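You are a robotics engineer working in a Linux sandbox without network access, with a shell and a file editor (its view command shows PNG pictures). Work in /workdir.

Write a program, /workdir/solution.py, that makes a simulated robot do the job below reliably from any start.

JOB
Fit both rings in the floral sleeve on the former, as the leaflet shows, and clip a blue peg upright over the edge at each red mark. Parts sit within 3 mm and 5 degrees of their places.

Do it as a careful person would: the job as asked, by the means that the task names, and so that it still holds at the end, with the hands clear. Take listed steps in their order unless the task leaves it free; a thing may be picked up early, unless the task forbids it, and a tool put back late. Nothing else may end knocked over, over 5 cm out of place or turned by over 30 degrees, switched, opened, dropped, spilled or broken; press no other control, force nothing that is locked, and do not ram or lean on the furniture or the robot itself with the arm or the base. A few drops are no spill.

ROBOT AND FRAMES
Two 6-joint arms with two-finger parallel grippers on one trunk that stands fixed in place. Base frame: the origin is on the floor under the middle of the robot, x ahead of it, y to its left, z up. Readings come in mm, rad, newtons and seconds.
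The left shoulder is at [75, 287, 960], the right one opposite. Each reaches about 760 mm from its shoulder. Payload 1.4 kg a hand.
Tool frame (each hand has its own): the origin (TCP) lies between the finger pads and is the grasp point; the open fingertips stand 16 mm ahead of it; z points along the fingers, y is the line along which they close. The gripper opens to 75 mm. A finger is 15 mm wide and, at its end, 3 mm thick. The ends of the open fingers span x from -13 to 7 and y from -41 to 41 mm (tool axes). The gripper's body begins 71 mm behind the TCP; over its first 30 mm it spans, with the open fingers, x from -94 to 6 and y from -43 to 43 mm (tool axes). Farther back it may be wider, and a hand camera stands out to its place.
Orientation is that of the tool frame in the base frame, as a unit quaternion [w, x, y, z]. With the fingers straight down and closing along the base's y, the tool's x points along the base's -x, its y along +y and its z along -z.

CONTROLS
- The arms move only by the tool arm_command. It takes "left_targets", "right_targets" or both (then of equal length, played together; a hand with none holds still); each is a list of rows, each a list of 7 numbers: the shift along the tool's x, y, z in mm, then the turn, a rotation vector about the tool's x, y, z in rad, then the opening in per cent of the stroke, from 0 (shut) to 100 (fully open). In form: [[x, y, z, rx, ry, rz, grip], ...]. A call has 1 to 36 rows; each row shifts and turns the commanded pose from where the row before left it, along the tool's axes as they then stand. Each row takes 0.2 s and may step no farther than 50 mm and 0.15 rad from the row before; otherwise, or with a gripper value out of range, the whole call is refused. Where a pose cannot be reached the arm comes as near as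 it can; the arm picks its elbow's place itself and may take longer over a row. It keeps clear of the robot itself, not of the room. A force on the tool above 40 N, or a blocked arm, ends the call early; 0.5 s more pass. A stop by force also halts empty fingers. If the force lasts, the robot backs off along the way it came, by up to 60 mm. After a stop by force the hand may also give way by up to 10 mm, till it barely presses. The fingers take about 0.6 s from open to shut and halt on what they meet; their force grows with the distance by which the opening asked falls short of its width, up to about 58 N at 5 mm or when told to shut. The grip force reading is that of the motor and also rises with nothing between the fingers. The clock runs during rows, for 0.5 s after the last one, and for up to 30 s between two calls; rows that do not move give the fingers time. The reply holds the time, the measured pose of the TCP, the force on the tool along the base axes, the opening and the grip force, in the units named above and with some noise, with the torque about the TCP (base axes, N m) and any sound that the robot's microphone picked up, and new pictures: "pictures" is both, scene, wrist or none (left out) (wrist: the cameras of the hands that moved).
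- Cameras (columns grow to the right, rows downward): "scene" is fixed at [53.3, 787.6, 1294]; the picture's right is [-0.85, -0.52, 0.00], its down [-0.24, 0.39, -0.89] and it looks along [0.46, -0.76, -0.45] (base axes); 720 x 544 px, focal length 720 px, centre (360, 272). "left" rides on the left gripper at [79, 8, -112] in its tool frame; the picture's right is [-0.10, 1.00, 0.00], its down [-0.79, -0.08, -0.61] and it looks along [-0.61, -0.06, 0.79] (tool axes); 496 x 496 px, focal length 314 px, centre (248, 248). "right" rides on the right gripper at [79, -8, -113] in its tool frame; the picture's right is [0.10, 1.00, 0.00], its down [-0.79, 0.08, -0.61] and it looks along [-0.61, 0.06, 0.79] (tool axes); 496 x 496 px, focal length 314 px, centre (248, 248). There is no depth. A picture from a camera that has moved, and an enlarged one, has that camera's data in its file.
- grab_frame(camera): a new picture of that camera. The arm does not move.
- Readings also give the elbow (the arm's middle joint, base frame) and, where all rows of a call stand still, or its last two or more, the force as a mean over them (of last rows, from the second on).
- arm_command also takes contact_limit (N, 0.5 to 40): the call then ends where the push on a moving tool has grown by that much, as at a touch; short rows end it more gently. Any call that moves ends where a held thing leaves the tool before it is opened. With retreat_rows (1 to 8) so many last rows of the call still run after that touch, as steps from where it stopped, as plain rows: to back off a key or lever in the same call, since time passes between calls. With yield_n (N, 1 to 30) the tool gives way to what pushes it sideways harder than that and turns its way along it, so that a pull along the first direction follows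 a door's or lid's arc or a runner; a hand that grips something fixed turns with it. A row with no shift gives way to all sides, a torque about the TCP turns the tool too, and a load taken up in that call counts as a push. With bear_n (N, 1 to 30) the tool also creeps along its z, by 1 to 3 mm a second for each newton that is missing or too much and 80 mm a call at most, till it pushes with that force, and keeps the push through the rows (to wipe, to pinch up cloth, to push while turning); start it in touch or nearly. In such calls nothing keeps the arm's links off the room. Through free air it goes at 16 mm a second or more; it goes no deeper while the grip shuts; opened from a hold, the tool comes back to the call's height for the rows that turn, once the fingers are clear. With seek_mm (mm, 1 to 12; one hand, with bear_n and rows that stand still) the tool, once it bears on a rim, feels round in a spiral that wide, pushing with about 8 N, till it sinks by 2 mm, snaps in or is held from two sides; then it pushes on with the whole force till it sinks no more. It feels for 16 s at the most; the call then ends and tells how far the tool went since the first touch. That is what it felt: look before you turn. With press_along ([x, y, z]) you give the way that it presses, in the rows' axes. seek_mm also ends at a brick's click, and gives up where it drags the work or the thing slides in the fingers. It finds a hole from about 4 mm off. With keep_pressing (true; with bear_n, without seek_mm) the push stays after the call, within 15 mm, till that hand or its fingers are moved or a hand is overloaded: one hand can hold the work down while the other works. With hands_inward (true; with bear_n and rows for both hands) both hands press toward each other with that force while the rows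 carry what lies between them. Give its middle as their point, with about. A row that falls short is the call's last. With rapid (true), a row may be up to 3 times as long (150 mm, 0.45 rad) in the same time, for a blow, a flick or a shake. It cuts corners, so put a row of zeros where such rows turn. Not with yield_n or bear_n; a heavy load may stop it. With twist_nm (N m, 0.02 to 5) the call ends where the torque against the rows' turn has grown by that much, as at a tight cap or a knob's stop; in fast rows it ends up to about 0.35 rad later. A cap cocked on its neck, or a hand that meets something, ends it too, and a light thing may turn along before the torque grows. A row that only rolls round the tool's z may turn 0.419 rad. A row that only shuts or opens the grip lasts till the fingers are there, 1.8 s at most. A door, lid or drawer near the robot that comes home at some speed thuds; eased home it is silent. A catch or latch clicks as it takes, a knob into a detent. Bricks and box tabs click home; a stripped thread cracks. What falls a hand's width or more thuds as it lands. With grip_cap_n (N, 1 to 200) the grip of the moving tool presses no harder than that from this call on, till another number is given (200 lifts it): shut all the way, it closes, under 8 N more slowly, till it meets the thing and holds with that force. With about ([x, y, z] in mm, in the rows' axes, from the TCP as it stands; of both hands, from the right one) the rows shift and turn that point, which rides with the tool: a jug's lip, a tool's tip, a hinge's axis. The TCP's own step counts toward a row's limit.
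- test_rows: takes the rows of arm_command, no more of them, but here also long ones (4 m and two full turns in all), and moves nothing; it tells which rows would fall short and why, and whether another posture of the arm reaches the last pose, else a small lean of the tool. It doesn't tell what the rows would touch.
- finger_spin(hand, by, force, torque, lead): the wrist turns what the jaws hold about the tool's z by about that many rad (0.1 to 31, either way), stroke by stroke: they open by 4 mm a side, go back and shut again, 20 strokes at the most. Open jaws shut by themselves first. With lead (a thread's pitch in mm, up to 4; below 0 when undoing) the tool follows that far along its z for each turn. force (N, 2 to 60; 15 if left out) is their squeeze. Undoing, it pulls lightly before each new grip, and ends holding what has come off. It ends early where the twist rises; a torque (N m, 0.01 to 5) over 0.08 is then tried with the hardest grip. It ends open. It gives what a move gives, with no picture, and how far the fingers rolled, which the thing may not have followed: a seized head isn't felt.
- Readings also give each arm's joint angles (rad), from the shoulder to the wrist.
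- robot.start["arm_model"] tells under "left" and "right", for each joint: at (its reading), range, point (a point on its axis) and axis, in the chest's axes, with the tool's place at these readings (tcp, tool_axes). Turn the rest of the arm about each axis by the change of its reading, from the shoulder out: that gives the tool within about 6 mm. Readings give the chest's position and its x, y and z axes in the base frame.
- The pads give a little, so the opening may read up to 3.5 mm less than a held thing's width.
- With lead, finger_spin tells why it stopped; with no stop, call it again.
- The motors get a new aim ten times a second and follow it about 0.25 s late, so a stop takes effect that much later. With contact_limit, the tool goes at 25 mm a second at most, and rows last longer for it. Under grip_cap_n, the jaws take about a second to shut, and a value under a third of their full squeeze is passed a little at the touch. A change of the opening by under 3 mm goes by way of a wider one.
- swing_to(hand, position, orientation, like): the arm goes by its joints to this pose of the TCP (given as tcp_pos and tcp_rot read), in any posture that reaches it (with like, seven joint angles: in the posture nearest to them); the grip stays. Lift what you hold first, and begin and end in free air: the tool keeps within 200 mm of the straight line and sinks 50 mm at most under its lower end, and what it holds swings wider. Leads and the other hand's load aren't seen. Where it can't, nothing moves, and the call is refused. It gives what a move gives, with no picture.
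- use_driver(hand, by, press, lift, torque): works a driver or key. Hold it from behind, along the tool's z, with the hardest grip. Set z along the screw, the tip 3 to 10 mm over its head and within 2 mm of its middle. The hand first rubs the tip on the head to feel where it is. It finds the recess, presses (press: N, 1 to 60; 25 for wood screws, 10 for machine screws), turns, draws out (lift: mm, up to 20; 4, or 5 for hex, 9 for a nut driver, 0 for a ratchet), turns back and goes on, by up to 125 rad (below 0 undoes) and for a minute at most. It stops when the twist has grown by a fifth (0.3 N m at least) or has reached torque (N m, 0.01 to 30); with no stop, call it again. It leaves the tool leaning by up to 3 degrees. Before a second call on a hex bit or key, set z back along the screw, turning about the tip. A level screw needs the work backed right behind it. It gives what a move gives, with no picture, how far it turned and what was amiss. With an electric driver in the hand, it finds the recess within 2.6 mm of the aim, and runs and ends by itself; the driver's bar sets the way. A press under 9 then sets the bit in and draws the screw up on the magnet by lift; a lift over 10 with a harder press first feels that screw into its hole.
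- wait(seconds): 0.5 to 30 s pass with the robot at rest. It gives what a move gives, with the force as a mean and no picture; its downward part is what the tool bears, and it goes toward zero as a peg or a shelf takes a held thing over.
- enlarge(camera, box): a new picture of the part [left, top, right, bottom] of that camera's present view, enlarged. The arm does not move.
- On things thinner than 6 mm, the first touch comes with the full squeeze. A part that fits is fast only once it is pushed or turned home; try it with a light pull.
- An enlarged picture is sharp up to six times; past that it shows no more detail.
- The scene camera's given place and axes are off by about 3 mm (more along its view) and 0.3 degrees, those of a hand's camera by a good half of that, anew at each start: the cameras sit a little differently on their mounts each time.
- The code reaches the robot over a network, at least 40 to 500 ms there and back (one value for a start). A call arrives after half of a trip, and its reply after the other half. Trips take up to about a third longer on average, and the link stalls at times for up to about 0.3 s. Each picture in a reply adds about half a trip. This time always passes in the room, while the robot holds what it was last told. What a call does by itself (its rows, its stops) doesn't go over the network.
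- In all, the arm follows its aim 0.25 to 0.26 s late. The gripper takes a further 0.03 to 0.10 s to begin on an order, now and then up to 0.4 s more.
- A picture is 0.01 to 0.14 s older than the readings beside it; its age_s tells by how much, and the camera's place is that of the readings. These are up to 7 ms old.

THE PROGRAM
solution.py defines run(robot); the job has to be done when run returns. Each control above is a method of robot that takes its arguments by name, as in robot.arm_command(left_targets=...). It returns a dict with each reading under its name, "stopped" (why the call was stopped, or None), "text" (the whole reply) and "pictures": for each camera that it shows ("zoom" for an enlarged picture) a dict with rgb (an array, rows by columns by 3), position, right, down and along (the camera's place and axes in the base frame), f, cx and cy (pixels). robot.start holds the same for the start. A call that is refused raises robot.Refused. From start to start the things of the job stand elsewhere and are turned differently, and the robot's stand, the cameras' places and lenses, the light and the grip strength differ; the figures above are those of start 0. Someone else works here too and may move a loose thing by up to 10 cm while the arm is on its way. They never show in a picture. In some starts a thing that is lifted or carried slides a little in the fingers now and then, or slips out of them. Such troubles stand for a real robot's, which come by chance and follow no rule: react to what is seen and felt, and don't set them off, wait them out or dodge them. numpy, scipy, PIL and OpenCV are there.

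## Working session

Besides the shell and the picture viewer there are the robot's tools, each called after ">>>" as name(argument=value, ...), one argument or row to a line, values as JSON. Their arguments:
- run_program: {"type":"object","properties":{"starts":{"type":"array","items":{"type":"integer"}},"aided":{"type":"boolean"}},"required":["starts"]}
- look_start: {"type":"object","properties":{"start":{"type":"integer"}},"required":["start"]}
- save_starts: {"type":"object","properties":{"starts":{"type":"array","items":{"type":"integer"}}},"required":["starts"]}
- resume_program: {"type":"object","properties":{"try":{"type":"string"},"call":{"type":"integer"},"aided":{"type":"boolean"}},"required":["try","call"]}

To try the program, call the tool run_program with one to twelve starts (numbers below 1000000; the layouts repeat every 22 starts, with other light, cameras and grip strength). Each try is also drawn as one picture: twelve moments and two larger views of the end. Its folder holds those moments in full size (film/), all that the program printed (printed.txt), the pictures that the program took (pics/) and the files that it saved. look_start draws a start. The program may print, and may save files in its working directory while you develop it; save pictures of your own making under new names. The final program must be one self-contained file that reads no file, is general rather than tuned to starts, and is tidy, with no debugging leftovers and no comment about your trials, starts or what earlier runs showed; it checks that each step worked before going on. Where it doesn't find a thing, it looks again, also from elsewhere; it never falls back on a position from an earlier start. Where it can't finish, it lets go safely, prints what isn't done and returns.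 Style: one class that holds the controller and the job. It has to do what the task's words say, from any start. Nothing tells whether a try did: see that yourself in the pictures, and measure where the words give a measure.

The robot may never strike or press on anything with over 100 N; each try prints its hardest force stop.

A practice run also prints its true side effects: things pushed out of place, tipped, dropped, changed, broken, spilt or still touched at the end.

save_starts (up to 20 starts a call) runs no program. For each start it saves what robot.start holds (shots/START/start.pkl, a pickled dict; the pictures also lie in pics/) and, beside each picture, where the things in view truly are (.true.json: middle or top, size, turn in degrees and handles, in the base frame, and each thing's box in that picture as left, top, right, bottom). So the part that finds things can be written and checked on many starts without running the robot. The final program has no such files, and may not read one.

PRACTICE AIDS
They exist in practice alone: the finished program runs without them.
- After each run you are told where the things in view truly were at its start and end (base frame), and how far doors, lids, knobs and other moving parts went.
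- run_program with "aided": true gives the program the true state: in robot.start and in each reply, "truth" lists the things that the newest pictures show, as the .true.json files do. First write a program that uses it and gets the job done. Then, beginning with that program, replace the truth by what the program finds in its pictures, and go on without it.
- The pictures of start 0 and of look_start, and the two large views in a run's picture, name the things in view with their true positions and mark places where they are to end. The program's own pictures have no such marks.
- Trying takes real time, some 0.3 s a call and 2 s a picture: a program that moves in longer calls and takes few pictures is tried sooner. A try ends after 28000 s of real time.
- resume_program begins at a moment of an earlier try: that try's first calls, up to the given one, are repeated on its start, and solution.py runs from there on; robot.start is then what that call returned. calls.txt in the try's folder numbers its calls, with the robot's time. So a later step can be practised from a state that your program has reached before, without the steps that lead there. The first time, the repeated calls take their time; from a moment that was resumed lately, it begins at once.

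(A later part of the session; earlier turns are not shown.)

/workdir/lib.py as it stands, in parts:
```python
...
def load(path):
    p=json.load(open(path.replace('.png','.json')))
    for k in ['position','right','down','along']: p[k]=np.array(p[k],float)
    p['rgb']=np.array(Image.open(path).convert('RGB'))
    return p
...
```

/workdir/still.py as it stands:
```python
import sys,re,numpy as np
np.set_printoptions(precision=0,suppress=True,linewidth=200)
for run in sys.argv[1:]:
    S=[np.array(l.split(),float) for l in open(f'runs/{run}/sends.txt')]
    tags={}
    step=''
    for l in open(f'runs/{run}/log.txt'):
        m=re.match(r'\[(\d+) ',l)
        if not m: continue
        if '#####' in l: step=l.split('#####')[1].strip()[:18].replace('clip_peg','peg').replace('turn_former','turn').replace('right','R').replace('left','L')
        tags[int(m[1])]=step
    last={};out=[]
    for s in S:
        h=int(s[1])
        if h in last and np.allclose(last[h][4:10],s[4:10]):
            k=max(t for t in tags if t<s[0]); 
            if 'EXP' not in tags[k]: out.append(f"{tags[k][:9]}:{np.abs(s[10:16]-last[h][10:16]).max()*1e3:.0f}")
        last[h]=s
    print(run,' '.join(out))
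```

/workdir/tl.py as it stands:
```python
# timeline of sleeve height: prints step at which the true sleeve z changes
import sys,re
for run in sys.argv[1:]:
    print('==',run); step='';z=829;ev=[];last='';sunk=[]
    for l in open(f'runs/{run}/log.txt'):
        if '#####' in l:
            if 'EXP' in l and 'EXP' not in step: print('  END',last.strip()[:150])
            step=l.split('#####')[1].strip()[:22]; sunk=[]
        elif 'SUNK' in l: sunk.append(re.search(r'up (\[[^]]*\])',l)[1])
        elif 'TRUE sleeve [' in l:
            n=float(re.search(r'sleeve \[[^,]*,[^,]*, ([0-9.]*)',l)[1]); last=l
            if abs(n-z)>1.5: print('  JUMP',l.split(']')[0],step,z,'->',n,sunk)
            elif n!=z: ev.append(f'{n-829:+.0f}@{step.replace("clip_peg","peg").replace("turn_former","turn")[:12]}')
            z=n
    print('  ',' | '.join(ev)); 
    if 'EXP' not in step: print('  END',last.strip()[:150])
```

```bash
cd /workdir/toy && ls && cat toy.py sc.py
```

```text
MUJOCO_LOG.TXT
a.txt
b.txt
gl.py
sc.py
toy.py
tr.py
tr2.py
import numpy as np, mujoco, sys, time
from scipy.spatial.transform import Rotation as R
D=np.pi/180
def quat(r): x,y,z,w=r.as_quat(); return f'{w} {x} {y} {z}'
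def model(n,rng,mesh=True,seg=36,th=0.6,dt=0.002,solref=0.004,solimp='0.95 0.99 0.001',mu=0.8,imp=10,torque=0.06,ccd=True,noslip=0,cone='elliptic',arm=1e-6,damp=1e-3,condim=3,iters=100,err=(0,0,0),mpeg=0.003,msl=0.02):
    half=[(0.2,-35),(3.1,-39.6),(4.7,-39.6),(6,-37),(6,33),(4.2,33),(0.2,0)]
    def verts(s): return ' '.join(f'{s*x/1e3} {y/1e3} {z/1e3}' for x,z in half for y in(-4.5,4.5))
    def geoms(s):
        if mesh: return f'<geom type="mesh" mesh="h{s}" mass="{mpeg}"/>'
        return f'<geom type="box" size=".0029 .0045 .02" pos="{s*.0031} 0 -.02" mass="{mpeg*.7}"/><geom type="box" size=".0009 .0045 .0165" pos="{s*.0051} 0 .0165" mass="{mpeg*.3}"/>'
    x=f'''<mujoco><compiler angle="radian"/><option timestep="{dt}" integrator="implicitfast" cone="{cone}" impratio="{imp}" noslip_iterations="{noslip}" iterations="{iters}"><flag multiccd="{'enable' if ccd else 'disable'}"/></option>
<default><geom solref="{solref} 1" solimp="{solimp}" friction="{mu} 0.005 0.0001" condim="{condim}"/></default>
<asset><mesh name="h1" vertex="{verts(1)}"/><mesh name="h-1" vertex="{verts(-1)}"/></asset><worldbody>
<geom type="cylinder" size=".088 .011" pos="0 0 .011"/>'''
    for k in range(3):
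        for s in(-1,1):
            r=R.from_euler('z',k*120*D); p=r.apply([42,s*4.243,128])/1e3
            x+=f'<geom type="box" size=".0047 .003 .003" pos="{p[0]} {p[1]} {p[2]}" quat="{quat(r*R.from_euler("x",45*D))}"/>'
    x+='<body name="sleeve" pos="0 0 .077"><freejoint/>'; y0=rng.uniform(0,1)
    for k in range(seg):
        a=y0+k*2*np.pi/seg; r=(75-th/2)/1e3
        x+=f'<geom type="box" size="{th/2e3} {.075*np.tan(np.pi/seg)} .055" pos="{r*np.cos(a)} {r*np.sin(a)} 0" euler="0 0 {a}" mass="{msl/seg}"/>'
    x+='</body><body name="ring" pos="0 0 .1302"><freejoint/><geom type="cylinder" size=".02 .007" pos="0 0 .005" mass=".01"/>'
    for k in range(24):
        a,b=k*15*D,(k+1)*15*D
        x+=f'<geom type="capsule" size=".0015" fromto="{.0717*np.cos(a)} {.0717*np.sin(a)} 0 {.0717*np.cos(b)} {.0717*np.sin(b)} 0" mass=".001"/>'
    for k in range(3): x+=f'<geom type="capsule" size=".0015" fromto="0 0 0 {.07*np.cos(k*120*D)} {.07*np.sin(k*120*D)} 0" mass=".003"/>'
    x+='</body>'
    for i,m in enumerate([4,5,6,7,8,0,1,2,3][:n]):
        new=i==n-1; a=(20+40*m)*D; r=R.from_euler('z',a)
        p=r.apply(np.array([74.3,0,156])+err if new else [74.85,rng.normal(0,.7),156+rng.normal(0,1)])/1e3
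        r=r*R.from_rotvec(rng.normal(0,1,3)*([1,.7,2] if new else [1,0,0])*D)
        x+=f'''<body name="p{m}" pos="{p[0]} {p[1]} {p[2]}" quat="{quat(r*R.from_euler('y',(4-7.5)*D*new))}"><freejoint/>{geoms(1)}
<body><joint name="j{m}" axis="0 1 0" range="0 {15*D}" stiffness="{torque/(50*D)}" springref="{-40*D}" damping="{damp}" armature="{arm}" solreflimit="{solref} 1" solimplimit="{solimp}"/>{geoms(-1)}</body></body>'''
        if new:
            x+=f'<body pos="{p[0]} {p[1]} {p[2]}" quat="{quat(r*R.from_euler("y",4*D))}">'
            for s in(1,-1): x+=f'<body pos="{s*.002} 0 .031" gravcomp="1"><joint name="f{s}" type="slide" axis="{s} 0 0" damping="100" armature="1"/><geom type="box" size=".002 .008 .01" mass=".05" friction="1.2 .01 .001" condim="4" solref="0.008 1" solimp="0.95 0.99 0.001"/></body>'
            x+='</body>'
    x+='</worldbody><actuator>'+''.join(f'<position joint="f{s}" kp="23000" forcerange="-58 58"/>' for s in(1,-1))+'</actuator></mujoco>'
    return mujoco.MjModel.from_xml_string(x)
def trial(n,seed,speed=125,trace=False,**o):
    rng=np.random.default_rng(seed); m=model(n,rng,err=rng.normal(0,.9,3),**o); d=mujoco.MjData(m)
    marks=[4,5,6,7,8,0,1,2,3][:n]
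    for k in marks: d.joint(f'j{k}').qpos=(15 if k==marks[-1] else 10.5)*D
    for s in(1,-1): d.joint(f'f{s}').qpos=.0033
    z=lambda:(d.body('sleeve').xpos[2]-.077)*1e3
    mujoco.mj_step(m,d,int(.3/m.opt.timestep)); za=z(); mujoco.mj_step(m,d,int(.3/m.opt.timestep)); z0=z(); t0=d.time; top=0
    while d.time<t0+8/speed+.4:
        d.ctrl[:]=min((6+(d.time-t0)*speed),28)/2e3; mujoco.mj_step(m,d); top=min(top,d.contact.dist.min())
        if trace: print(round(d.time-t0,3),round(z(),2),d.ncon,round(d.contact.dist.min()*1e3,2),d.solver_niter[0])
        if d.time<t0: return 99,99,99,99
    return za,(z0-za)/.3,z()-z0,top*1e3
if __name__=='__main__':
    np.set_printoptions(precision=2,suppress=True,linewidth=200)
    for o in eval(sys.argv[1]):
        t=time.time(); r=np.array([trial(o.get('n',6),s,**{k:v for k,v in o.items() if k!='n'}) for s in range(int(sys.argv[2]))])
        print(o,'start',np.median(r[:,0]).round(2),r[:,0].max().round(2),'creep',np.median(r[:,1]).round(3),'jump',np.sort(r[:,2])[-4:],'depth',r[:,3].min().round(2),f'{time.time()-t:.0f}s',flush=True)
from toy import *
from multiprocessing import Pool
np.set_printoptions(precision=2,suppress=True,linewidth=200)
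def one(a):
    seed,o=a; o=dict(o); n,speed,lift,bias,sig=o.pop('n',6),o.pop('speed',125),o.pop('lift',1.5),o.pop('bias',(0,0,0)),o.pop('sig',.8)
    rng=np.random.default_rng(seed); m=model(n,rng,err=rng.normal(0,sig,3)+bias,**o); d=mujoco.MjData(m)
    marks=[4,5,6,7,8,0,1,2,3][:n]
    for k in marks: d.joint(f'j{k}').qpos=(15 if k==marks[-1] else 11)*D
    for s in(1,-1): d.joint(f'f{s}').qpos=.0033
    d.qpos[2]+=lift/1e3; d.ctrl[:]=.0028
    z=lambda:(d.body('sleeve').xpos[2]-.077)*1e3
    dt=m.opt.timestep; m.opt.timestep=dt/6; mujoco.mj_step(m,d,int(.08/m.opt.timestep)); m.opt.timestep=dt
    mujoco.mj_step(m,d,int(.1/dt)); z0=z(); t0=d.time
    for i in range(int((8/speed+.3)/dt)):
        d.ctrl[:]=min((6+i*dt*speed),28)/2e3; mujoco.mj_step(m,d)
        if d.time<t0: return z0-lift,20
    return z0-lift,z()-z0
if __name__=='__main__':
    base=dict(solimp='0.99 0.999 0.001',arm=2e-5,damp=3e-3,mesh=False,th=1); base.update(eval(sys.argv[3]) if len(sys.argv)>3 else {})
    with Pool(2) as p:
        for o in eval(sys.argv[1]):
            t=time.time(); r=np.array(p.map(one,[(s,{**base,**o}) for s in range(int(sys.argv[2]))]))
            ok=r[:,0]<.7
            print(o,'early',(~ok).sum(),'jumps',(r[ok,1]>1).sum(),'/',ok.sum(),np.sort(r[ok,1])[-5:].round(1),f'{time.time()-t:.0f}s',flush=True)
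```

```bash
cd /workdir && cat > jt.py <<'E'
import sys,re,glob,numpy as np
for d in sorted(glob.glob('runs/0[23]*')):
    try: L=open(d+'/log.txt').read().split('##### EXP')[0].split('\n')
    except: continue
    out=[];z=0;cur=None;tilt=0;g=0
    for l in L:
        if '##### clip_peg' in l: cur=l.split()[-2][0].upper()+l.split()[-1]
        elif '#####' in l: cur=None
        if ' fetch ' in l: tilt=float(l.split()[-2])
        if '] grip ' in l: g=float(l.split()[-2])
        m=re.search(r'placed sleeve \[([^]]*)\]',l)
        if m:
            n=float(m[1].split()[2])
            if cur and cur[1] in '80123': out.append(f'{cur}/{tilt:.0f}/{g:.1f}:{n:+.1f}')
    if len(out)>2: print(d[5:],' '.join(out[:6]))
E
python3 jt.py
```

```text
024_start1 R8/62/5.5:+0.9 R0/50/6.2:+1.4 R1/58/5.6:+2.4 R2/62/5.4:+3.2 R3/50/5.9:+3.4 R3/50/5.9:+3.6
024_start13 R8/56/6.2:+1.3 R8/56/5.6:+1.2 R0/42/5.9:+1.1 R1/50/6.6:+1.6 R2/56/6.1:+2.2 R3/42/6.2:+2.3
024_start14 R8/60/5.6:+1.4 R0/52/6.2:+1.4 R1/62/5.5:+2.4 R2/60/5.3:+3.0 R3/52/5.9:+3.1 R3/52/5.9:+3.3
024_start17 R8/36/5.8:+1.1 R0/36/5.9:+1.4 R1/36/6.6:+2.4 R2/36/6.4:+2.8 R3/36/5.9:+2.8 R3/36/5.9:+2.6
024_start2 L8/52/5.7:+0.8 R0/48/6.4:+2.1 R1/50/6.0:+2.9 L2/52/6.7:+2.9 L2/52/6.5:+3.9
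024_start4 R8/58/6.2:+1.3 R0/44/6.4:+1.2 R1/52/6.0:+1.9 R2/58/6.2:+2.5 R2/58/6.3:+2.9 R3/44/6.7:+3.4
026_start0 L8/46/6.0:+0.5 R0/50/5.4:+1.3 R1/50/6.4:+2.4 L2/46/6.2:+3.0 R3/50/6.2:+3.5
026_start1 R8/62/5.6:+1.1 R0/50/5.9:+1.4 R1/60/5.8:+2.0 R2/62/5.9:+2.7 R3/50/5.4:+3.3 R3/50/7.0:+3.5
026_start11 L8/56/5.5:+0.4 R0/68/4.7:+1.3 R1/66/5.5:+1.7 L2/56/5.5:+2.1 R3/68/5.1:+3.6
026_start9 R8/44/6.3:+1.3 R0/36/6.3:+1.8 R1/44/5.8:+3.0 R2/44/6.2:+3.4 R3/36/6.5:+3.5
030_start0 L8/46/6.5:+0.4 R0/50/6.2:+0.8 R0/50/6.8:+7.7 R1/54/5.8:+7.3 R1/54/5.3:+7.5 L2/46/6.3:+7.7
030_start1 R8/62/5.8:+0.9 R0/50/6.1:+1.1 R0/50/5.8:+1.1 R1/60/6.0:+1.8 R2/62/5.8:+2.3 R3/50/6.0:+2.8
030_start11 L8/56/5.7:+0.8 R0/68/5.3:+1.9 R0/68/5.6:+2.2 R0/68/4.7:+2.3 R1/68/6.2:+3.6 L2/56/6.2:+3.8
030_start9 R8/44/5.6:+1.1 R0/36/6.0:+1.0 R1/44/5.9:+1.7 R2/44/5.6:+2.0 R3/36/5.6:+2.2 R3/36/5.6:+2.2
033_start0 L8/46/6.8:+2.7 R0/50/5.6:+3.4 R1/54/5.9:+3.9 L2/46/6.7:+4.1 L2/46/5.6:+4.1 L2/46/6.5:+6.0
033_start1 R8/62/5.7:+1.0 R8/62/5.1:+1.1 R0/50/5.9:+1.7 R0/50/7.5:+1.4 R0/50/5.4:+1.4 R1/60/6.4:+7.0
033_start11 L8/56/6.4:+0.3 R0/68/5.0:+1.4 R1/66/5.2:+2.2 L2/56/6.2:+2.8 R3/68/4.4:+4.0 R3/68/4.4:+4.2
033_start2 L8/52/6.4:+0.3 R0/48/5.5:+1.2 R1/50/5.5:+1.8 L2/52/5.4:+1.8 R3/48/5.9:+2.4 R3/48/5.9:+2.1
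033_start3 R8/36/6.1:+1.5 R0/36/6.0:+1.4 R1/36/5.9:+6.1 R2/36/5.4:+6.1 R3/36/5.9:+5.7 R3/36/5.9:+5.6
035_start0 L8/46/6.1:+0.3 R0/50/6.4:+1.3 R1/54/6.5:+1.7 L2/46/6.1:+2.0 R3/50/5.9:+2.5 R3/50/5.9:+2.4
035_start1 R8/62/4.7:+1.0 R0/50/5.7:+1.2 R1/60/6.2:+2.0 R2/62/5.8:+2.5 R3/50/4.9:+2.8 R3/50/4.9:+2.9
035_start11 L8/56/5.9:+0.0 L8/56/6.8:+0.6 R0/68/5.1:+1.9 R1/66/4.9:+2.7 R1/66/4.8:+2.9 L2/56/6.3:+3.1
035_start2 L8/52/6.2:+0.1 R0/48/6.7:+1.5 R1/50/5.8:+2.8 L2/52/5.9:+2.5 R3/48/6.3:+3.3 R3/48/6.3:+3.2
035_start3 R8/36/6.3:+1.3 R0/36/6.1:+1.1 R1/36/6.5:+1.4 R2/36/6.2:+1.0 R2/36/6.0:+1.2 R3/36/5.8:+1.1
035_start4 R8/60/6.2:+0.6 R8/60/6.0:+0.5 R0/44/6.3:+1.6 R1/52/7.0:+1.8 R2/58/6.5:+1.9 R3/44/7.0:+2.3
035_start8 R8/62/6.1:+1.1 R0/52/6.7:+1.3 R1/62/6.5:+2.2 R2/64/4.9:+2.5 R3/52/6.3:+2.9 R3/52/6.3:+2.6
035_start9 R8/44/5.9:+1.0 R0/36/5.8:+1.6 R0/36/6.0:+2.0 R1/44/5.9:+3.7 R1/44/5.0:+3.5 R1/44/5.5:+3.9
036_start13 R8/56/5.7:+1.2 R0/42/6.1:+2.1 R1/50/5.8:+3.5 R1/50/9.0:+3.3 R1/50/6.2:+3.0
036_start2 L8/52/5.6:+0.3 R0/48/6.6:+1.2 R1/50/5.3:+1.9 L2/52/5.9:+1.5 L2/52/6.8:+1.8 R3/48/6.6:+2.7
036_start3 R8/36/6.3:+1.5 R0/36/6.1:+6.7 R1/36/5.8:+7.2 R2/36/6.3:+7.3 R3/36/6.1:+6.9 R3/36/6.1:+6.9
036_start9 R8/44/5.8:+3.5 R0/36/6.3:+3.4 R1/44/5.8:+4.3 R2/44/5.7:+4.7 R3/36/6.4:+4.7 R3/36/6.4:+4.8
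```

```bash
cd /workdir && ls runs | grep -E '^0(1[5-9]|2)' | tr '\n' ' '; for d in runs/02[0-9]* runs/030*; do echo "$d: $(grep -c TRUE $d/log.txt) $(tail -1 $d/printed.txt | cut -c1-150) | $(grep 'peg placed' $d/log.txt | tail -9 | sed -E 's/.*placed ([0-9]) \[ *[^ ]+ +[^ ]+ +([^] ]+) *\].*/\1:\2/' | tr '\n' ' ')"; done; ls runs/024_start1 runs/024_start1/film | grep -v '^L'
```

```text
015_start4 016_start4 017_start4 018_start0 018_start4 019_start0 020_start0 021_start0 021_start1 021_start2 021_start3 021_start4 021_start9 022_start0 023_start0 024_start0 024_start1 024_start11 024_start13 024_start14 024_start16 024_start17 024_start2 024_start3 024_start4 024_start8 024_start9 025_start0 025_start17 025_start4 026_start0 026_start1 026_start11 026_start9 027_start0 027_start1 028_start0 028_start1 029_start1 runs/020_start0: 0  | 
runs/021_start0: 0  | 
runs/021_start1: 0  | 
runs/021_start2: 0  | 
runs/021_start3: 0  | 
runs/021_start4: 0  | 
runs/021_start9: 0  | 
runs/022_start0: 0  | 
runs/023_start0: 0  | 
runs/024_start0: 0 Not done: the spoked ring is not in its place; mark 1 has no peg; mark 2 has no peg; mark 3 has no peg; mark 4 has no peg; mark 5 has no peg; mark 6 h | 
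runs/024_start1: 0 Not done: the sleeve is not in its place; the peg at mark 5 sits amiss; the peg at mark 6 sits amiss. | 4:3.05 5:3.14 6:0.13 7:2.61 8:1.08 0:1.08 1:1.68 2:0.14 3:-0.99 
runs/024_start11: 0 Not done: the spoked ring is not in its place; mark 1 has no peg; mark 2 has no peg; mark 3 has no peg; mark 4 has no peg; mark 5 has no peg; mark 6 h | 
runs/024_start13: 0 Not done: the peg at mark 5 sits amiss; the peg at mark 9 sits amiss. | 4:3.21 5:2.35 6:1.82 7:1.66 8:4.45 0:2.12 1:0.46 2:-0.49 3:-1.1 
runs/024_start14: 0 Not done: the sleeve is not in its place. | 4:1.99 5:1.32 6:0.67 7:1.03 8:1.06 0:-0.57 1:0.22 2:-0.62 3:-1.5 
runs/024_start16: 0 Not done: the peg at mark 6 sits amiss; mark 1 has no peg; mark 2 has no peg; mark 3 has no peg; mark 4 has no peg; mark 8 has no peg; mark 9 has no p | 4:-1.9 4:-1.23 5:-1.38 5:-5.59 5:2.45 6:-0.25 4:-0.28 5:2.38 6:0.4 
runs/024_start17: 0 Not done: the peg at mark 5 sits amiss; the peg at mark 6 sits amiss. | 4:4.18 5:3.56 6:1.85 7:2.94 8:1.09 0:0.69 1:1.14 2:0.29 3:-0.88 
runs/024_start2: 0 Not done: the sleeve is not in its place; the peg at mark 5 sits amiss; the peg at mark 6 sits amiss; the peg at mark 8 sits amiss; the peg at mark 1  | 1:0.24 2:-1.05 4:3.72 5:2.97 6:0.23 7:3.41 8:2.51 0:1.79 1:2.62 
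runs/024_start3: 0 Not done: the sleeve is not in its place; the spoked ring is not in its place; mark 1 has no peg; mark 2 has no peg; mark 3 has no peg; mark 4 has no  | 4:-0.68 
runs/024_start4: 0 Not done: the sleeve is not in its place; the peg at mark 5 sits amiss; the peg at mark 6 sits amiss; the peg at mark 9 sits amiss. | 4:3.16 5:5.7 6:-0.39 7:1.63 8:3.11 0:0.54 1:0.39 2:-1.59 3:-0.93 
runs/024_start8: 0 IndexError: index 502 is out of bounds for axis 1 with size 496 | 
runs/024_start9: 0 IndexError: index 496 is out of bounds for axis 1 with size 496 | 
runs/025_start0: 0  | 
runs/025_start17: 0  | 
runs/025_start4: 0  | 
runs/026_start0: 110 Not done: the sleeve is not in its place; the peg at mark 5 sits amiss; the peg at mark 9 sits amiss; the peg at mark 3 sits amiss. | 4:3.99 5:0.7 6:1.32 7:2.26 8:3.41 0:1.51 1:0.61 2:0.27 3:0.01 
runs/026_start1: 129 Not done: the sleeve is not in its place; the peg at mark 8 sits amiss; the peg at mark 2 sits amiss; the peg at mark 3 sits amiss. | 4:1.96 5:0.29 6:-0.06 7:4.39 8:0.94 0:0.91 1:4.48 2:5.65 3:-1.01 
runs/026_start11: 111 Not done: the sleeve is not in its place. | 4:1.67 5:1.09 6:-0.89 7:2.12 8:2.27 0:-0.79 1:0.13 2:-0.85 3:-0.58 
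runs/026_start9: 114 Not done: the sleeve is not in its place; the peg at mark 5 sits amiss; the peg at mark 6 sits amiss. | 4:5.05 5:3.13 6:1.63 7:2.62 8:2.49 0:1.47 1:0.64 2:-0.9 3:0.04 
runs/027_start0: 0  | 
runs/027_start1: 0 Refused: it found no way there; nothing moved | 
runs/028_start0: 0  | 
runs/028_start1: 0  | 
runs/029_start1: 0 11 [-4.75  1.1  -7.88] [ 6.12 23.94 -0.87] | 
runs/030_start0: 117 Not done: the sleeve is not in its place; the peg at mark 5 sits amiss; the peg at mark 7 sits amiss; the peg at mark 9 sits amiss; the peg at mark 2  | 4:-4.71 5:1.14 6:3.08 7:1.97 8:1.8 0:0.11 1:3.05 2:-1.68 3:-0.06 
runs/030_start1: 100 Done. | 4:1.48 5:-0.86 6:-2.72 7:-0.12 8:0.84 0:-2.07 1:-0.74 2:-1.59 3:-0.39 
runs/030_start11: 120 Not done: the sleeve is not in its place. | 4:1.14 5:-0.24 6:-2.34 7:-1.46 8:0.85 0:-0.07 1:-1.24 2:-0.97 3:0.52 
runs/030_start9: 91 Done. | 4:0.87 5:0.54 6:0.73 7:0.91 8:1.27 0:0.98 1:0.67 2:0.08 3:0.92 
runs/024_start1:
calls.txt
film.png
log.txt
printed.txt
sends.txt
solution.py
state_131_before_fit_spoked_ring.pkl
state_165_before_turn_former.pkl
state_176_before_clip_peg.pkl
state_230_before_turn_former.pkl
state_242_before_clip_peg.pkl
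state_296_before_clip_peg.pkl
state_331_before_turn_former.pkl
state_341_before_clip_peg.pkl
state_34_before_fit_sleeve.pkl
state_374_before_turn_former.pkl
state_387_before_clip_peg.pkl
state_415_before_clip_peg.pkl
state_452_before_turn_former.pkl
state_463_before_clip_peg.pkl
state_501_before_turn_former.pkl
state_516_before_clip_peg.pkl
state_560_before_clip_peg.pkl
state_6_before_fit_plain_ring.pklls: cannot access 'runs/024_start1/film': No such file or directory
```

```bash
cd /workdir && diff <(sed -n '/def turn_former/,/def plan_pegs/p' runs/026_start1/solution.py) <(sed -n '/def turn_former/,/def plan_pegs/p' runs/035_start1/solution.py) | grep -v debug | cut -c1-200
```

```text
17,18c17,18
<             self.arms[hand].grip = 100 * 28 / STROKE
<             self.travel(hand, self.lifted(hand, grasp(), 26))
---
>             self.arms[hand].grip = 100 * 33 / STROKE
>             self.travel(hand, self.lifted(hand, grasp(), 28))
21,23c21,29
<             self.settle(hand, raised(grasp(), 20), spread([2.5, 2, 4], 1.2), CORNER, axes)
<             self.descend(hand, raised(grasp(), 0.5), spread([2.5, 2, 1.5], 1.2), axes)
<             self.grip(hand, 'post', POST_WIDTH - 2.5, POST_WIDTH + 2.5)
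---
>             if not self.settle(hand, self.hover(hand, grasp(), 23), spread([3, 2, 5], 1.3), CORNER, axes):
>                 raise Trouble('the fingers do not line up with the post')
>             self.sink(hand, raised(grasp(), 0.5), CORNER)
>             if not self.settle(hand, raised(grasp(), 0.5), spread([3, 2.5, 2], 2.2), CORNER, axes, tries=3):
>                 raise Trouble('the fingers do not get down beside the post')
>             arc = np.linspace(0, angle + 2.5 * DEG * np.sign(angle), int(abs(angle) / (6.5 * DEG)) + 2)
>             way_points = self.straight(hand, self.tool(hand), *[raised(grasp(turned), -3) for turned in arc[1:]])
>             self.set_grip(hand, 0)
>             self.check_grip(hand, 'post', POST_WIDTH - 2.5, POST_WIDTH + 2.5)
25,27c31
<             arc = np.linspace(0, angle + 2.5 * DEG * np.sign(angle), int(abs(angle) / (4 * DEG)) + 2)
<             self.go(hand, *[raised(grasp(turned), -3) for turned in arc[1:]])
<             self.set_grip(hand, 28)
---
>             self.follow(hand, way_points, 42, pause=1, opening=33)
69c73,74
<         At the usual lean its outer half stands upright against the sleeve.
---
>         At the usual lean its outer half stands upright against the sleeve. Pegs creep upward while the shade
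>         is handled, so the place lies the lower the more pegs are still to come.
76c81,82
<         return pose(pivot + Z * ((RIM + rim[2]) / 2 + PEG_RISE), turn(Z * angle) @ turn(Y * lean))
---
>         height = (RIM + rim[2]) / 2 + PEG_RISE - PEG_CREEP * (len(MARKS) - len(self.clipped))
>         return pose(pivot + Z * height, turn(Z * angle) @ turn(Y * lean))
79,80c85,86
<         """Where a peg is let go: it rises and leans out a little as it bites."""
<         return raised(self.peg_place(mark, 4 * DEG), -0.7)
---
>         """Where a peg is let go: it leans out a little as it bites."""
>         return raised(self.peg_place(mark, 4 * DEG), 0.2)
88,89c94,95
<     def grab_peg(self, hand, peg, hold):
<         """Comes down on a standing peg and pinches its handles, which opens its jaws."""
---
>     def straddle_peg(self, hand, peg, hold):
>         """Looks at a standing peg, and brings the open fingers down beside its handles."""
104,105c110,117
<         self.grip(hand, peg, 3, 10)
<         held = inv(self.tool(hand)) @ rest
---
> 
>     def lift_peg(self, hand, peg, hold, height):
>         """Pinches a standing peg's handles, which opens its jaws, and lifts it by that height."""
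>         self.straddle_peg(hand, peg, hold)
>         tool = self.tool(hand)
>         self.rise(hand, height, shut=True)
>         self.check_grip(hand, peg, 3, 10)
>         held = inv(tool) @ self.world[peg].pose
108c120
<         self.hold(hand, peg, thing(peg_solids(PEG_OPEN), held), doubt(0.25, 0.2), doubt([3.5, 0.3, 3.5], [1, 6, 1]))
---
>         self.hold(hand, peg, thing(peg_solids(PEG_OPEN), held), doubt(0.25, 0.2), doubt([3.5, 0.3, 3.5], [1, 6, 1]), tool)
110,111c122,123
<     def release_peg(self, hand, gape):
<         """Lets the held peg's jaws close, and lifts the fingers clear."""
---
>     def release_peg(self, hand):
>         """Lets the held peg's jaws close on the edge, and lifts the fingers clear."""
114c126,127
<         self.world[peg] = thing(peg_solids(gape), self.world[peg].pose, doubt([1.2, 1.2, 1.8], 2.5), doubt([0.2, 0.2, 0.3], 0.25))
---
>         self.world[peg] = thing(peg_solids(PEG_CLIPPED), self.world[peg].pose,
>                                 doubt([1.2, 1.2, 1.8], 2.5), doubt([0.2, 0.2, 0.3], 0.25))
135,141c148,154
<         self.grab_peg(hand, peg, hold)
<         goal = pose(places[-1][:3, 3] - self.carried(hand).pose[:3, 3]) @ self.tool(hand)
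<         self.go(hand, goal, pace=20)
<         self.settle(hand, goal, spread([2, 4, 2], 2), CORNER)
<         self.release_peg(hand, PEG_ON_RAIL)
<         place = pose([places[-1][0, 3], *self.world[peg].pose[1:3, 3]], places[-1][:3, :3])
<         self.world[peg] = moved(self.world[peg], place, doubt([0.3, 2, 1.5], [3, 0.5, 0.5]))
---
>         self.straddle_peg(hand, peg, hold)
>         held = inv(self.tool(hand)) @ self.world[peg].pose
>         self.go(hand, raised(self.tool(hand), 2), raised(places[-1] @ inv(held), 1), pace=25, shut=True, pause=2, opening=28)
>         place = pose([places[-1][0, 3], *(self.tool(hand) @ held)[1:3, 3]], places[-1][:3, :3])
>         self.world[peg] = moved(self.world[peg], place, doubt([0.3, 2.5, 2], [3, 0.5, 0.5]))
>         self.rise(hand, 24)
154c167
<         self.grab_peg(hand, peg, hold)
---
>         self.lift_peg(hand, peg, hold, 26)
156d168
<         self.rise(hand, 26)
158,159c170,176
<     def aim_peg(self, hand, mark, height, within, point):
<         """Corrects the hand and watches the held peg, till that point of the peg stands so high over its aim."""
---
>     def peg_stage(self, hand, mark, height=0):
>         """The tool's pose with the held peg where it is let go, or hovering so high over that."""
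>         goal = self.peg_aim(mark) @ inv(self.arms[hand].load.pose)
>         return self.hover(hand, goal, height) if height else goal
> 
>     def bring_peg(self, hand, mark, height=22):
>         """Carries the held peg to a mark, and watches and corrects it till its open jaws stand just over the edge."""
160a178,183
>         jaws, within = pose(-Z * 30), spread([1.2, 1.7, 4], [1.8, 1.8, 3])
>         middle = self.peg_place(mark)[:3, 3] * [0.5, 0.5, 0.9]
>         self.travel(hand, self.lifted(hand, self.peg_stage(hand, mark), 34))
>         self.unsure_hold(hand, 1.5, 2.0)
>         self.watch(hand, middle, 200)
>         self.go(hand, self.peg_stage(hand, mark, height), pace=8)
162,165c185,188
<             aim = raised(self.peg_aim(mark), height)
<             self.settle(hand, aim @ inv(arm.load.pose), 0.8 * within, apply(arm.load.pose, point), aim[:3, :3], tries=4)
<             self.watch(hand, self.peg_place(mark)[:3, 3] * [0.5, 0.5, 0.9], 200, own=attempt % 2 == (height == 0))
<             error = offset(inv(raised(self.peg_aim(mark), height)) @ self.carried(hand).pose @ pose(point), pose(point))
---
>             self.settle(hand, self.peg_stage(hand, mark, height), 0.8 * within, (arm.load.pose @ jaws)[:3, 3],
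>                         self.peg_aim(mark)[:3, :3], tries=4)
>             self.watch(hand, middle, 200, own=attempt % 2 == 0)
>             error = offset(inv(self.peg_stage(hand, mark, height) @ arm.load.pose) @ self.carried(hand).pose @ jaws, jaws)
171,183c194,205
<     def lower_peg(self, hand, mark):
<         """Lines the held peg's open jaws up over the edge at a mark, and lowers them astride it."""
<         arm = self.arms[hand]
< 
<         def stage(height):
<             return raised(self.peg_aim(mark), height) @ inv(arm.load.pose)
< 
<         self.travel(hand, self.lifted(hand, stage(0), 34))
<         self.unsure_hold(hand, 1.2, 2.0)
<         self.watch(hand, self.peg_place(mark)[:3, 3] * [0.5, 0.5, 0.9], 200)
<         self.go(hand, stage(22), pace=8)
<         self.aim_peg(hand, mark, 22, spread([1.2, 2, 3.5], [1.8, 1.8, 3]), -Z * 30)
<         self.rise(hand, stage(3)[2, 3] - self.tool(hand)[2, 3], pace=5)
---
>     def seat_peg(self, hand, mark, lined_up):
>         """Lowers the held peg's open jaws astride the edge; where they end amiss, lifts them a little and does it anew."""
>         point, axes = apply(self.arms[hand].load.pose, -Z * 8), self.peg_aim(mark)[:3, :3]
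>         for attempt in range(5):
>             if attempt:
>                 self.go(hand, self.peg_stage(hand, mark, 8), pace=8)
>             if attempt or not lined_up:
>                 self.settle(hand, self.peg_stage(hand, mark, 8), spread([2.2, 1.5, 5], [1.8, 2.5, 3.5]), point, axes, tries=2)
>             error = self.sink(hand, self.peg_stage(hand, mark), point) @ axes
>             if abs(error[0]) < 3 and np.hypot(*error[1:]) < 1.9 + 0.25 * attempt:
>                 return
>         raise Trouble('a peg does not get down over the edge')
185,186c207,208
<     def peg_sits(self, mark, shift=2.4, turn_deg=4.2):
<         """Whether the peg at that mark was last seen at its place."""
---
>     def peg_sits(self, mark, shift=2.4, lean=4.0):
>         """Whether the peg at that mark was last seen upright at its place."""
190c212
<         return np.linalg.norm(error[:3]) < shift and np.linalg.norm(error[3:]) < turn_deg * DEG
---
>         return np.linalg.norm(error[:3]) < shift and np.linalg.norm(error[3:5]) < lean * DEG
198,201c220,221
<             if mark in self.clipped:
<                 self.grab_peg(hand, self.clipped[mark], peg_pinch(-np.pi / 2, tilt))
<                 del self.clipped[mark]
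<             else:
---
>             new = mark not in self.clipped
>             if new:
204,205c224,228
<                 self.lower_peg(hand, mark)
<             self.aim_peg(hand, mark, 0, spread([1.6, 1.3, 1.2], [1.8, 1.8, 3]), -Z * 8)
---
>                 self.bring_peg(hand, mark)
>             else:
>                 self.lift_peg(hand, self.clipped[mark], peg_pinch(-np.pi / 2, tilt), 8)
>                 del self.clipped[mark]
>             self.seat_peg(hand, mark, lined_up=new)
207c230
<             self.release_peg(hand, PEG_CLIPPED)
---
>             self.release_peg(hand)
```

```bash
cd /workdir && python3 tl.py 026_start{0,1,9,11} | cut -c1-200; python3 still.py 026_start{0,1,9,11} 024_start{1,13,17} | sed -E 's/(fit|turn)[^:]*:[0-9]+ //g'; cat > jm.py <<'E'
import sys,re,glob,numpy as np
np.set_printoptions(precision=0,suppress=True,linewidth=200)
for d in sorted(glob.glob('runs/03*')):
    try: S={int(l.split()[0]):np.array(l.split()[1:],float) for l in open(d+'/sends.txt')}
    except: continue
    z=829;step=''
    for l in open(d+'/log.txt'):
        if '#####' in l: step=l.split('#####')[1].strip()[:22]
        if 'SUNK' in l: sunk=l.split('up ')[1].split('spare')[0]
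        if 'TRUE sleeve [' in l:
            n=float(re.search(r'sleeve \[[^,]*,[^,]*, ([0-9.]*)',l)[1]); c=int(l[1:].split()[0])
            if n-z>1.5 and z<837 and c in S:
                p=max(k for k in S if k<c and S[k][0]==S[c][0])
                print(d[5:],c,step,z-829,n-829,'rows',int(S[c][1]),'dq',(S[c][9:15]-S[p][9:15])*1e3,'dF',S[c][15:18]-S[p][15:18],sunk)
            z=n
E
python3 jm.py
```

```text
== 026_start0
   +1@turn left 0  | +2@peg right 1 | +3@turn left 1  | +4@peg left 2
  END [492 t910] TRUE sleeve [634.0, 41.0, 833.0] ring [635.  40. 889.] 0:+3.5 1:+3.5 2:+3.5 3:+2.5 4:+6.5 5:+4.5 6:+2.5 7:+4.5 8:+4.5
== 026_start1
  JUMP [121 t143 turn_former right 2 2. 829.0 -> 831.0 []
  JUMP [128 t154 turn_former right 2 2. 831.0 -> 829.0 []
  JUMP [451 t612 clip_peg right 3 832.0 -> 846.0 []
  JUMP [466 t629 clip_peg right 3 846.0 -> 843.0 []
   +1@turn left 0  | +2@turn right 1 | +3@peg right 2 | +13@peg right 3
  END [513 t817] TRUE sleeve [687.0, -62.0, 842.0] ring [685. -59. 888.] 0:+15.5 1:+12.5 2:+7.5 3:+0.5 4:+14.5 5:+15.5 6:+18.5 7:+19.5 8:+19.5
== 026_start9
   +1@turn left 0  | +2@peg right 0 | +3@turn left 1 
  END [463 t902] TRUE sleeve [584.0, -108.0, 832.0] ring [ 585. -109.  889.] 0:+2.5 1:+2.5 2:+2.5 3:+2.5 4:+6.5 5:+4.5 6:+3.5 7:+3.5 8:+3.5
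== 026_start11
   +1@turn left 0  | +2@peg right 1 | +3@peg left 2
  END [452 t765] TRUE sleeve [685.0, 41.0, 832.0] ring [685.  40. 889.] 0:+2.5 1:+3.5 2:+2.5 3:+2.5 4:+3.5 5:+2.5 6:+3.5 7:+2.5 8:+2.5
026_start0 peg R 4:5 peg R 4:6 peg L 5:5 peg L 5:0 peg R 6:10 peg R 6:2 peg R 7:4 peg R 7:7 peg L 8:2 peg L 8:10 peg R 0:12 peg R 0:9 peg R 1:5 peg R 1:1 peg L 2:4 peg L 2:7 peg R 3:1 peg R 3:9 peg R 3:2 peg R 3:9 experimen:11 experimen:2 experimen:14 experimen:4 experimen:13 experimen:7 experimen:7 experimen:28 experimen:8 experimen:8 experimen:4 experimen:14 experimen:11
026_start1 peg R 4:5 peg R 4:12 peg R 5:5 peg R 5:7 peg R 6:3 peg R 6:2 peg R 7:12 peg R 7:9 peg R 8:4 peg R 8:2 peg R 0:1 peg R 0:12 peg R 1:7 peg R 1:2 peg R 2:5 peg R 2:1 peg R 2:9 peg R 2:2 peg R 3:2 peg R 3:7 peg R 3:1 peg R 3:1 peg R 3:4 peg R 3:2 experimen:2 experimen:3 experimen:7 experimen:5 experimen:28 experimen:15 experimen:9 experimen:11 experimen:2 experimen:5 experimen:9 experimen:11 experimen:10
026_start9 peg R 4:9 peg R 4:2 peg R 5:2 peg R 5:9 peg R 6:4 peg R 6:3 peg R 7:1 peg R 7:2 peg R 8:2 peg R 8:5 peg R 0:2 peg R 0:3 peg R 1:1 peg R 1:8 peg R 2:9 peg R 2:1 peg R 3:4 peg R 3:2 experimen:7 experimen:4 experimen:9 experimen:6 experimen:3 experimen:9 experimen:3 experimen:6 experimen:8 experimen:8 experimen:7 experimen:7 experimen:7
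026_start11 peg R 4:13 peg R 4:2 peg L 5:2 peg L 5:1 peg R 6:26 peg R 6:11 peg R 7:1 peg R 7:2 peg R 7:2 peg R 7:4 peg L 8:3 peg L 8:3 peg R 0:3 peg R 0:2 peg R 0:457 peg R 0:2 peg R 0:0 peg R 1:8 peg R 1:5 peg R 1:478 peg R 1:2 peg R 1:4 peg L 2:12 peg L 2:5 peg R 3:7 peg R 3:3 peg R 3:466 peg R 3:3 peg R 3:3 experimen:8 experimen:14 experimen:12 experimen:27 experimen:21 experimen:34 experimen:22 experimen:5 experimen:4 experimen:14 experimen:10 experimen:20 experimen:17
024_start1 peg R 4:9 peg R 4:13 peg R 4:2 peg R 4:1 peg R 4:2 peg R 4:0 peg R 4:14 peg R 4:3 peg R 4:3 peg R 4:3 peg R 4:6 peg R 4:3 peg R 5:1 peg R 5:1 peg R 5:0 peg R 5:1 peg R 5:2 peg R 5:1 peg R 5:6 peg R 5:8 peg R 5:1 peg R 5:2 peg R 5:2 peg R 5:0 peg R 6:4 peg R 6:3 peg R 6:13 peg R 6:5 peg R 6:3 peg R 6:0 peg R 7:17 peg R 7:2 peg R 7:3 peg R 7:1 peg R 7:1 peg R 7:0 peg R 8:6 peg R 8:2 peg R 8:1 peg R 8:1 peg R 8:2 peg R 8:0 peg R 0:2 peg R 0:4 peg R 0:5 peg R 0:2 peg R 0:5 peg R 0:5 peg R 1:5 peg R 1:7 peg R 1:3 peg R 1:2 peg R 1:2 peg R 1:0 peg R 2:4 peg R 2:4 peg R 2:16 peg R 2:7 peg R 2:0 peg R 2:2 peg R 2:1 peg R 2:3 peg R 3:1 peg R 3:2 peg R 3:3 peg R 3:3 peg R 3:1 peg R 3:2 peg R 3:3 peg R 3:7
024_start13 peg R 4:2 peg R 4:17 peg R 4:1 peg R 4:1 peg R 4:1 peg R 4:0 peg R 4:2 peg R 4:2 peg R 4:2 peg R 4:2 peg R 4:2 peg R 4:0 peg R 5:1 peg R 5:1 peg R 5:2 peg R 5:4 peg R 5:2 peg R 5:2 peg R 6:5 peg R 6:11 peg R 6:1 peg R 6:0 peg R 6:0 peg R 6:0 peg R 7:4 peg R 7:1 peg R 7:2 peg R 7:2 peg R 7:2 peg R 7:0 peg R 8:15 peg R 8:15 peg R 8:2 peg R 8:3 peg R 8:5 peg R 8:8 peg R 8:11 peg R 8:13 peg R 8:6 peg R 8:7 peg R 8:2 peg R 8:0 peg R 0:1 peg R 0:2 peg R 0:2 peg R 0:1 peg R 0:1 peg R 0:0 peg R 1:5 peg R 1:7 peg R 1:2 peg R 1:1 peg R 1:2 peg R 1:0 peg R 2:3 peg R 2:15 peg R 2:4 peg R 2:3 peg R 2:10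 peg R 2:2 peg R 2:1 peg R 2:0 peg R 3:7 peg R 3:2 peg R 3:0 peg R 3:1 peg R 3:0 peg R 3:8
024_start17 peg R 4:1 peg R 4:4 peg R 4:3 peg R 4:0 peg R 4:0 peg R 4:0 peg R 5:2 peg R 5:4 peg R 5:0 peg R 5:2 peg R 5:2 peg R 5:0 peg R 6:1 peg R 6:2 peg R 6:2 peg R 6:3 peg R 6:2 peg R 6:1 peg R 7:3 peg R 7:5 peg R 7:3 peg R 7:2 peg R 7:0 peg R 7:0 peg R 8:2 peg R 8:3 peg R 8:2 peg R 8:2 peg R 8:2 peg R 8:4 peg R 0:2 peg R 0:2 peg R 0:2 peg R 0:1 peg R 0:4 peg R 0:3 peg R 1:2 peg R 1:1 peg R 1:3 peg R 1:1 peg R 1:2 peg R 1:4 peg R 2:1 peg R 2:2 peg R 2:0 peg R 2:0 peg R 2:2 peg R 2:0 peg R 3:2 peg R 3:2 peg R 3:0 peg R 3:1 peg R 3:1 peg R 3:1
035_start0 598 EXP 6 4.0 6.0 rows 4 dq [-1. -1.  4. -9. -6.  0.] dF [0. 1. 0.] [-1.1  0.  -0.4] [-0.1  0.5 -0.2] 
035_start11 699 EXP 10 6.0 16.0 rows 7 dq [ 1.  1. -6.  6.  3. -1.] dF [-2. -1. -1.] [-0.7  0.8 -1. ] [-0.1  0.4 -0.1] 
035_start2 623 EXP 13 5.0 7.0 rows 7 dq [  1. -13.  21. -21.   2.  -0.] dF [-1. -1. -1.] [-1.3  1.5 -0.1] [-0.1  0.3 -0.1] 
035_start3 308 clip_peg right 0 1.0 9.0 rows 7 dq [ -2.  -5.   9. -10.  -4.   0.] dF [-0.  1.  2.] [-1.1  0.2 -0.3] [ 0.3 -0.  -0.5] 
035_start9 319 clip_peg right 0 1.0 5.0 rows 7 dq [-1. -1.  1. -0. -2. -0.] dF [0. 0. 1.] [0.1 0.2 0.9] [-0.   0.1 -0.5] 
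035_start9 370 clip_peg right 1 6.0 23.0 rows 7 dq [ 0. -4.  3. -0.  0. -1.] dF [-2. -2.  0.] [ 0.9 -1.  -1.4] [-0.  0. -0.] 
036_start13 333 clip_peg right 0 1.0 5.0 rows 4 dq [ 0. -4.  7. -7.  0. -0.] dF [-1. -0. -1.] [-1.2 -0.1 -0.4] [-0.1  0.1  0. ] 
036_start13 365 clip_peg right 1 5.0 19.0 rows 4 dq [  1.  -6.  19. -14.  -0.   0.] dF [-2. -0. -1.] [0.2 0.6 1.4] [-0.3 -0.1 -0.1] 
036_start3 310 clip_peg right 0 1.0 6.0 rows 4 dq [ 2. -3.  5. -4. -0. -0.] dF [-2. -1. -0.] [0.2 1.  0.1] [ 0.2 -0.4  0.1] 
036_start9 248 clip_peg right 7 0.0 2.0 rows 4 dq [-0. -1.  4. -3.  1. -1.] dF [-1. -1.  1.] [ 0.1 -0.6 -0.2] [0.1 0.6 0. ] 
```

```bash
cd /workdir && cat me.py; grep -v '  L[0-9]' runs/037_start3/log.txt | tail -40 | cut -c1-220; cat runs/037_start3/printed.txt | tail -30 | cut -c1-220; tail -12 runs/037_start3/calls.txt | cut -c1-260
```

```text
def run(robot):
    j=begin(robot); hand='right'; arm=j.arms[hand]
    j.survey(); j.stand_by('left')
    def call(tag,ws,move=False,**o):
        rows=[[0,0,0.3*(-1)**k*move,0,0,0,w/.75] for k,w in enumerate(ws)]
        t=j.readings['time_s']; r=j.note(j.robot.arm_command(right_targets=rows,**o))
        print(tag,'move'*move,np.round(ws,1).tolist() if len(ws)<8 else (len(ws),ws[0],ws[-2],ws[-1]),'extra',round(r['time_s']-t-.5-.2*len(ws),2),'w',j.width(hand),'F',r['right_finger_force'],r.get('heard',''),r['stopped'] or '')
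    for move in (False,True):
        for ws in ([20,20],[20,20],[21,21],[21.5,21.5],[25,25],list(np.arange(25.5,30.1,.5)),[31,32,33,34,35,40]): call('empty',ws,move)
    tests=[([9.5,9.5],False),([0,0],False),([3,4,5,6,0,0],True),([3,4,5,6,0,0],False),([6,7,8,9,10,0],True),([6,7,8,9,10,0],False),(list(np.arange(5,10.1,.25))+[0],True),(list(np.arange(5,10.1,.25))+[0],False),
       ([10,11,0,0],False),([6.5,6.5],True),([0,0],False),([6.5,6.5,6.5,6.5,0,0],False),([10,11,12,0],False),([10,11,12,12.9,0,0],False),([6.5],False)]
    for ws,move in tests:
        if arm.held is None:
            if not j.racked: break
            j.fetch_peg(hand,50*DEG); j.go(hand,pose([45,0,10])@j.tool(hand)); j.note(j.robot.wait(seconds=.5))
        call('peg',ws,move)
        if ws[-1]: call('   shut',[0,0])
        if j.width(hand)<2:
            print('   DROPPED'); name=arm.held; j.let_go(hand,20); del j.world[name]
[29 t39]    settled 1 [0.5 0.1 0.1] [-0.1 -0.2  0.2]
[30 t39] HEARD thud fetch_peg lift_peg rise follow play
[30 t41] grip 6.2 50.2
[35 t46] fetch right 7 50.0 -80.0
[39 t49]    settled 0 [ 1.9  0.3 -0.3] [-0.4 -0.5 -0.1]
[40 t49] HEARD thud fetch_peg lift_peg rise follow play
[40 t51] grip 6.2 49.5
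[47 t62] fetch right 6 50.0 -80.0
[53 t67]    settled 2 [-0.1 -0.2  0.1] [ 0.1 -0.6  0.1]
[54 t67] HEARD thud fetch_peg lift_peg rise follow play
[54 t68] grip 5.8 50.1
[58 t74] fetch right 5 50.0 -80.0
[63 t78]    settled 1 [0.8 0.8 0.1] [-0.1 -0.5  0.2]
[64 t78] HEARD thud fetch_peg lift_peg rise follow play
[64 t80] grip 6.1 49.7
[67 t82] HEARD thud _run_module_as_main _run_code <module> run
[68 t92] HEARD thud, thud _run_module_as_main _run_code <module> run
[70 t100] fetch right 4 50.0 -85.0
[75 t104]    settled 1 [1.6 0.5 0.6] [ 0.1 -0.7  0.1]
[76 t104] HEARD thud fetch_peg lift_peg rise follow play
[76 t106] grip 5.9 50.1
[81 t112] fetch right 3 50.0 -85.0
[86 t116]    settled 1 [-0.2  0.1 -0.8] [-0.1  0.3 -0. ]
[87 t116] HEARD thud fetch_peg lift_peg rise follow play
[87 t118] grip 5.9 49.6
[92 t124] fetch right 2 50.0 -85.0
[97 t128]    settled 1 [-0.7  0.3 -1.1] [ 0.1 -0.1  0.3]
[98 t128] HEARD thud fetch_peg lift_peg rise follow play
[98 t130] grip 5.4 49.9
[102 t135] fetch right 1 50.0 -80.0
[107 t139]    settled 1 [0.5 0.8 1.2] [ 0.3  0.1 -0. ]
[108 t139] HEARD thud fetch_peg lift_peg rise follow play
[108 t141] grip 6.2 50.0
[112 t146] slide 0 -136.0 -175.0 -85.0 30.0
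[117 t151]    settled 1 [-0.6 -0.1 -0.4] [-0.   0.1  0. ]
[118 t151] HEARD thud fetch_peg slide_peg go follow play
[118 t153] slid to [0.   2.4  0.24]
[119 t154] fetch right 0 50.0 -80.0
[124 t159]    settled 1 [-0.9 -1.  -0.1] [-0.1 -0.1  0.3]
[125 t161] grip 6.0 50.3
empty move [25, 25] extra 0.1 w 25.1 F 0.0  
empty move (10, np.float64(25.5), np.float64(29.5), np.float64(30.0)) extra 0.9 w 30.2 F 0.0  
empty move [31, 32, 33, 34, 35, 40] extra 0.2 w 40.1 F 0.0  
peg  [9.5, 9.5] extra 0.1 w 9.9 F 0.1  
   shut  [0, 0] extra 0.3 w 0.1 F 38.5  
   DROPPED
peg  [0, 0] extra -0.0 w 6.2 F 50.0  
peg move [3, 4, 5, 6, 0, 0] extra 0.6 w 6.1 F 50.2  
peg  [3, 4, 5, 6, 0, 0] extra 0.3 w 6.1 F 50.0  
peg move [6, 7, 8, 9, 10, 0] extra 0.4 w 0.0 F 38.8  
   DROPPED
peg  [6, 7, 8, 9, 10, 0] extra 0.6 w 0.0 F 38.7  
   DROPPED
peg move (22, np.float64(5.0), np.float64(10.0), 0) extra 4.9 w 6.1 F 26.5 thud 
peg  (22, np.float64(5.0), np.float64(10.0), 0) extra 0.7 w 5.3 F 49.8 thud, thud 
peg  [10, 11, 0, 0] extra 0.2 w 0.1 F 36.4  
   DROPPED
peg move [6.5, 6.5] extra 0.5 w 6.4 F 0.1  
   shut  [0, 0] extra 0.3 w 0.0 F 34.3  
   DROPPED
peg  [0, 0] extra 0.1 w 5.9 F 50.0  
peg  [6.5, 6.5, 6.5, 6.5, 0.0, 0.0] extra 0.4 w 0.1 F 37.8  
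   DROPPED
peg  [10, 11, 12, 0] extra 0.3 w 0.0 F 35.6  
   DROPPED
peg  [10.0, 11.0, 12.0, 12.9, 0.0, 0.0] extra 0.5 w 0.1 F 37.5  
   DROPPED
peg  [6.5] extra 0.6 w 6.1 F 0.0  
   shut  [0, 0] extra 0.3 w 0.0 F 39.0  
   DROPPED
119 154.4 s arm_command
120 156.2 s arm_command
121 157.3 s wait
122 157.4 s grab_frame
123 158.5 s arm_command
124 159.3 s arm_command
125 160.9 s arm_command
126 161.9 s arm_command
127 162.9 s wait
128 164.2 s arm_command
129 165.4 s arm_command
130 166.4 s arm_command
```

```bash
cd /workdir && f=$(ls shots/0/pics/*.true.json | head -1); python3 -c "
import json,sys
t=json.load(open('$f')); t=t['things'] if isinstance(t,dict) and 'things' in t else t
seen=set()
for x in t:
    if x['name'] not in seen: print(x); seen.add(x['name'])
" | cut -c1-330; ls runs/036_start13/film runs/036_start13/pics | head -30; ls runs/036_start13/pics | wc -l; grep PHASE runs/036_start*/log.txt | cut -c1-130 | head -24; df -h . | tail -1
```

```text
{'name': 'plain ring', 'centre': [529.0, 385.0, 767.0], 'size': [146.0, 146.0, 3.0], 'yaw': -90.0, 'tilt': 0, 'foot_top_z': [766.0, 769.0], 'box': [416, 258, 492, 315]}
{'name': 'floral sleeve', 'centre': [634.0, 230.0, 807.0], 'size': [150.0, 150.0, 110.0], 'yaw': -90.0, 'tilt': 0, 'foot_top_z': [752.0, 862.0], 'box': [288, 300, 346, 349]}
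{'name': 'spoked ring', 'centre': [629.0, -200.0, 773.0], 'size': [146.0, 146.0, 14.0], 'yaw': -90.0, 'tilt': 0, 'foot_top_z': [766.0, 780.0], 'box': [50, 302, 79, 328]}
{'name': 'blue peg', 'centre': [462.0, -96.0, 806.0], 'size': [73.0, 6.0, 9.0], 'yaw': 0.0, 'tilt': 90, 'foot_top_z': [769.0, 842.0]}
{'name': 'blue peg lever', 'centre': [454.0, -344.0, 803.0], 'moves': 'turns', 'axis': [0.0, 1.0, 0.0], 'pivot': [459.0, -344.0, 809.0], 'now': 9.7, 'shut_open': [0.0, 15.0]}
runs/036_start13/film:
00_0s.png
01_25s.png
02_47s.png
03_77s.png
04_99s.png
05_127s.png
06_162s.png
07_204s.png
08_253s.png
09_340s.png
10_423s.png
11_521s.png

runs/036_start13/pics:
000_left.json
000_left.png
000_right.json
000_right.png
000_scene.json
000_scene.png
003_left.json
003_left.png
006_right.json
006_right.png
010_left.json
010_left.png
014_right.json
014_right.png
017_left.json
240
runs/036_start2/log.txt:[482 t679] PHASE free 60 s rise 0.0 w 28.3 F 0.0
runs/036_start2/log.txt:[493 t713] PHASE aloft 20 s rise 0.0 w 5.7 F 59.3
runs/036_start2/log.txt:[494 t733] PHASE aloft 20 s rise 0.0 w 5.7 F 59.5
runs/036_start2/log.txt:[496 t755] PHASE aloft light 20 s rise 0.08 w 5.9 F 0.1
runs/036_start9/log.txt:[433 t736] PHASE free 60 s rise 0.0 w 28.3 F 0.1
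runs/036_start9/log.txt:[442 t770] PHASE aloft 20 s rise 0.0 w 6.2 F 53.3
runs/036_start9/log.txt:[443 t790] PHASE aloft 20 s rise 0.0 w 6.2 F 53.0
runs/036_start9/log.txt:[445 t813] PHASE aloft light 20 s rise 0.0 w 6.2 F 0.0
/dev/vda        252G  3.7G   78G   5% /
```

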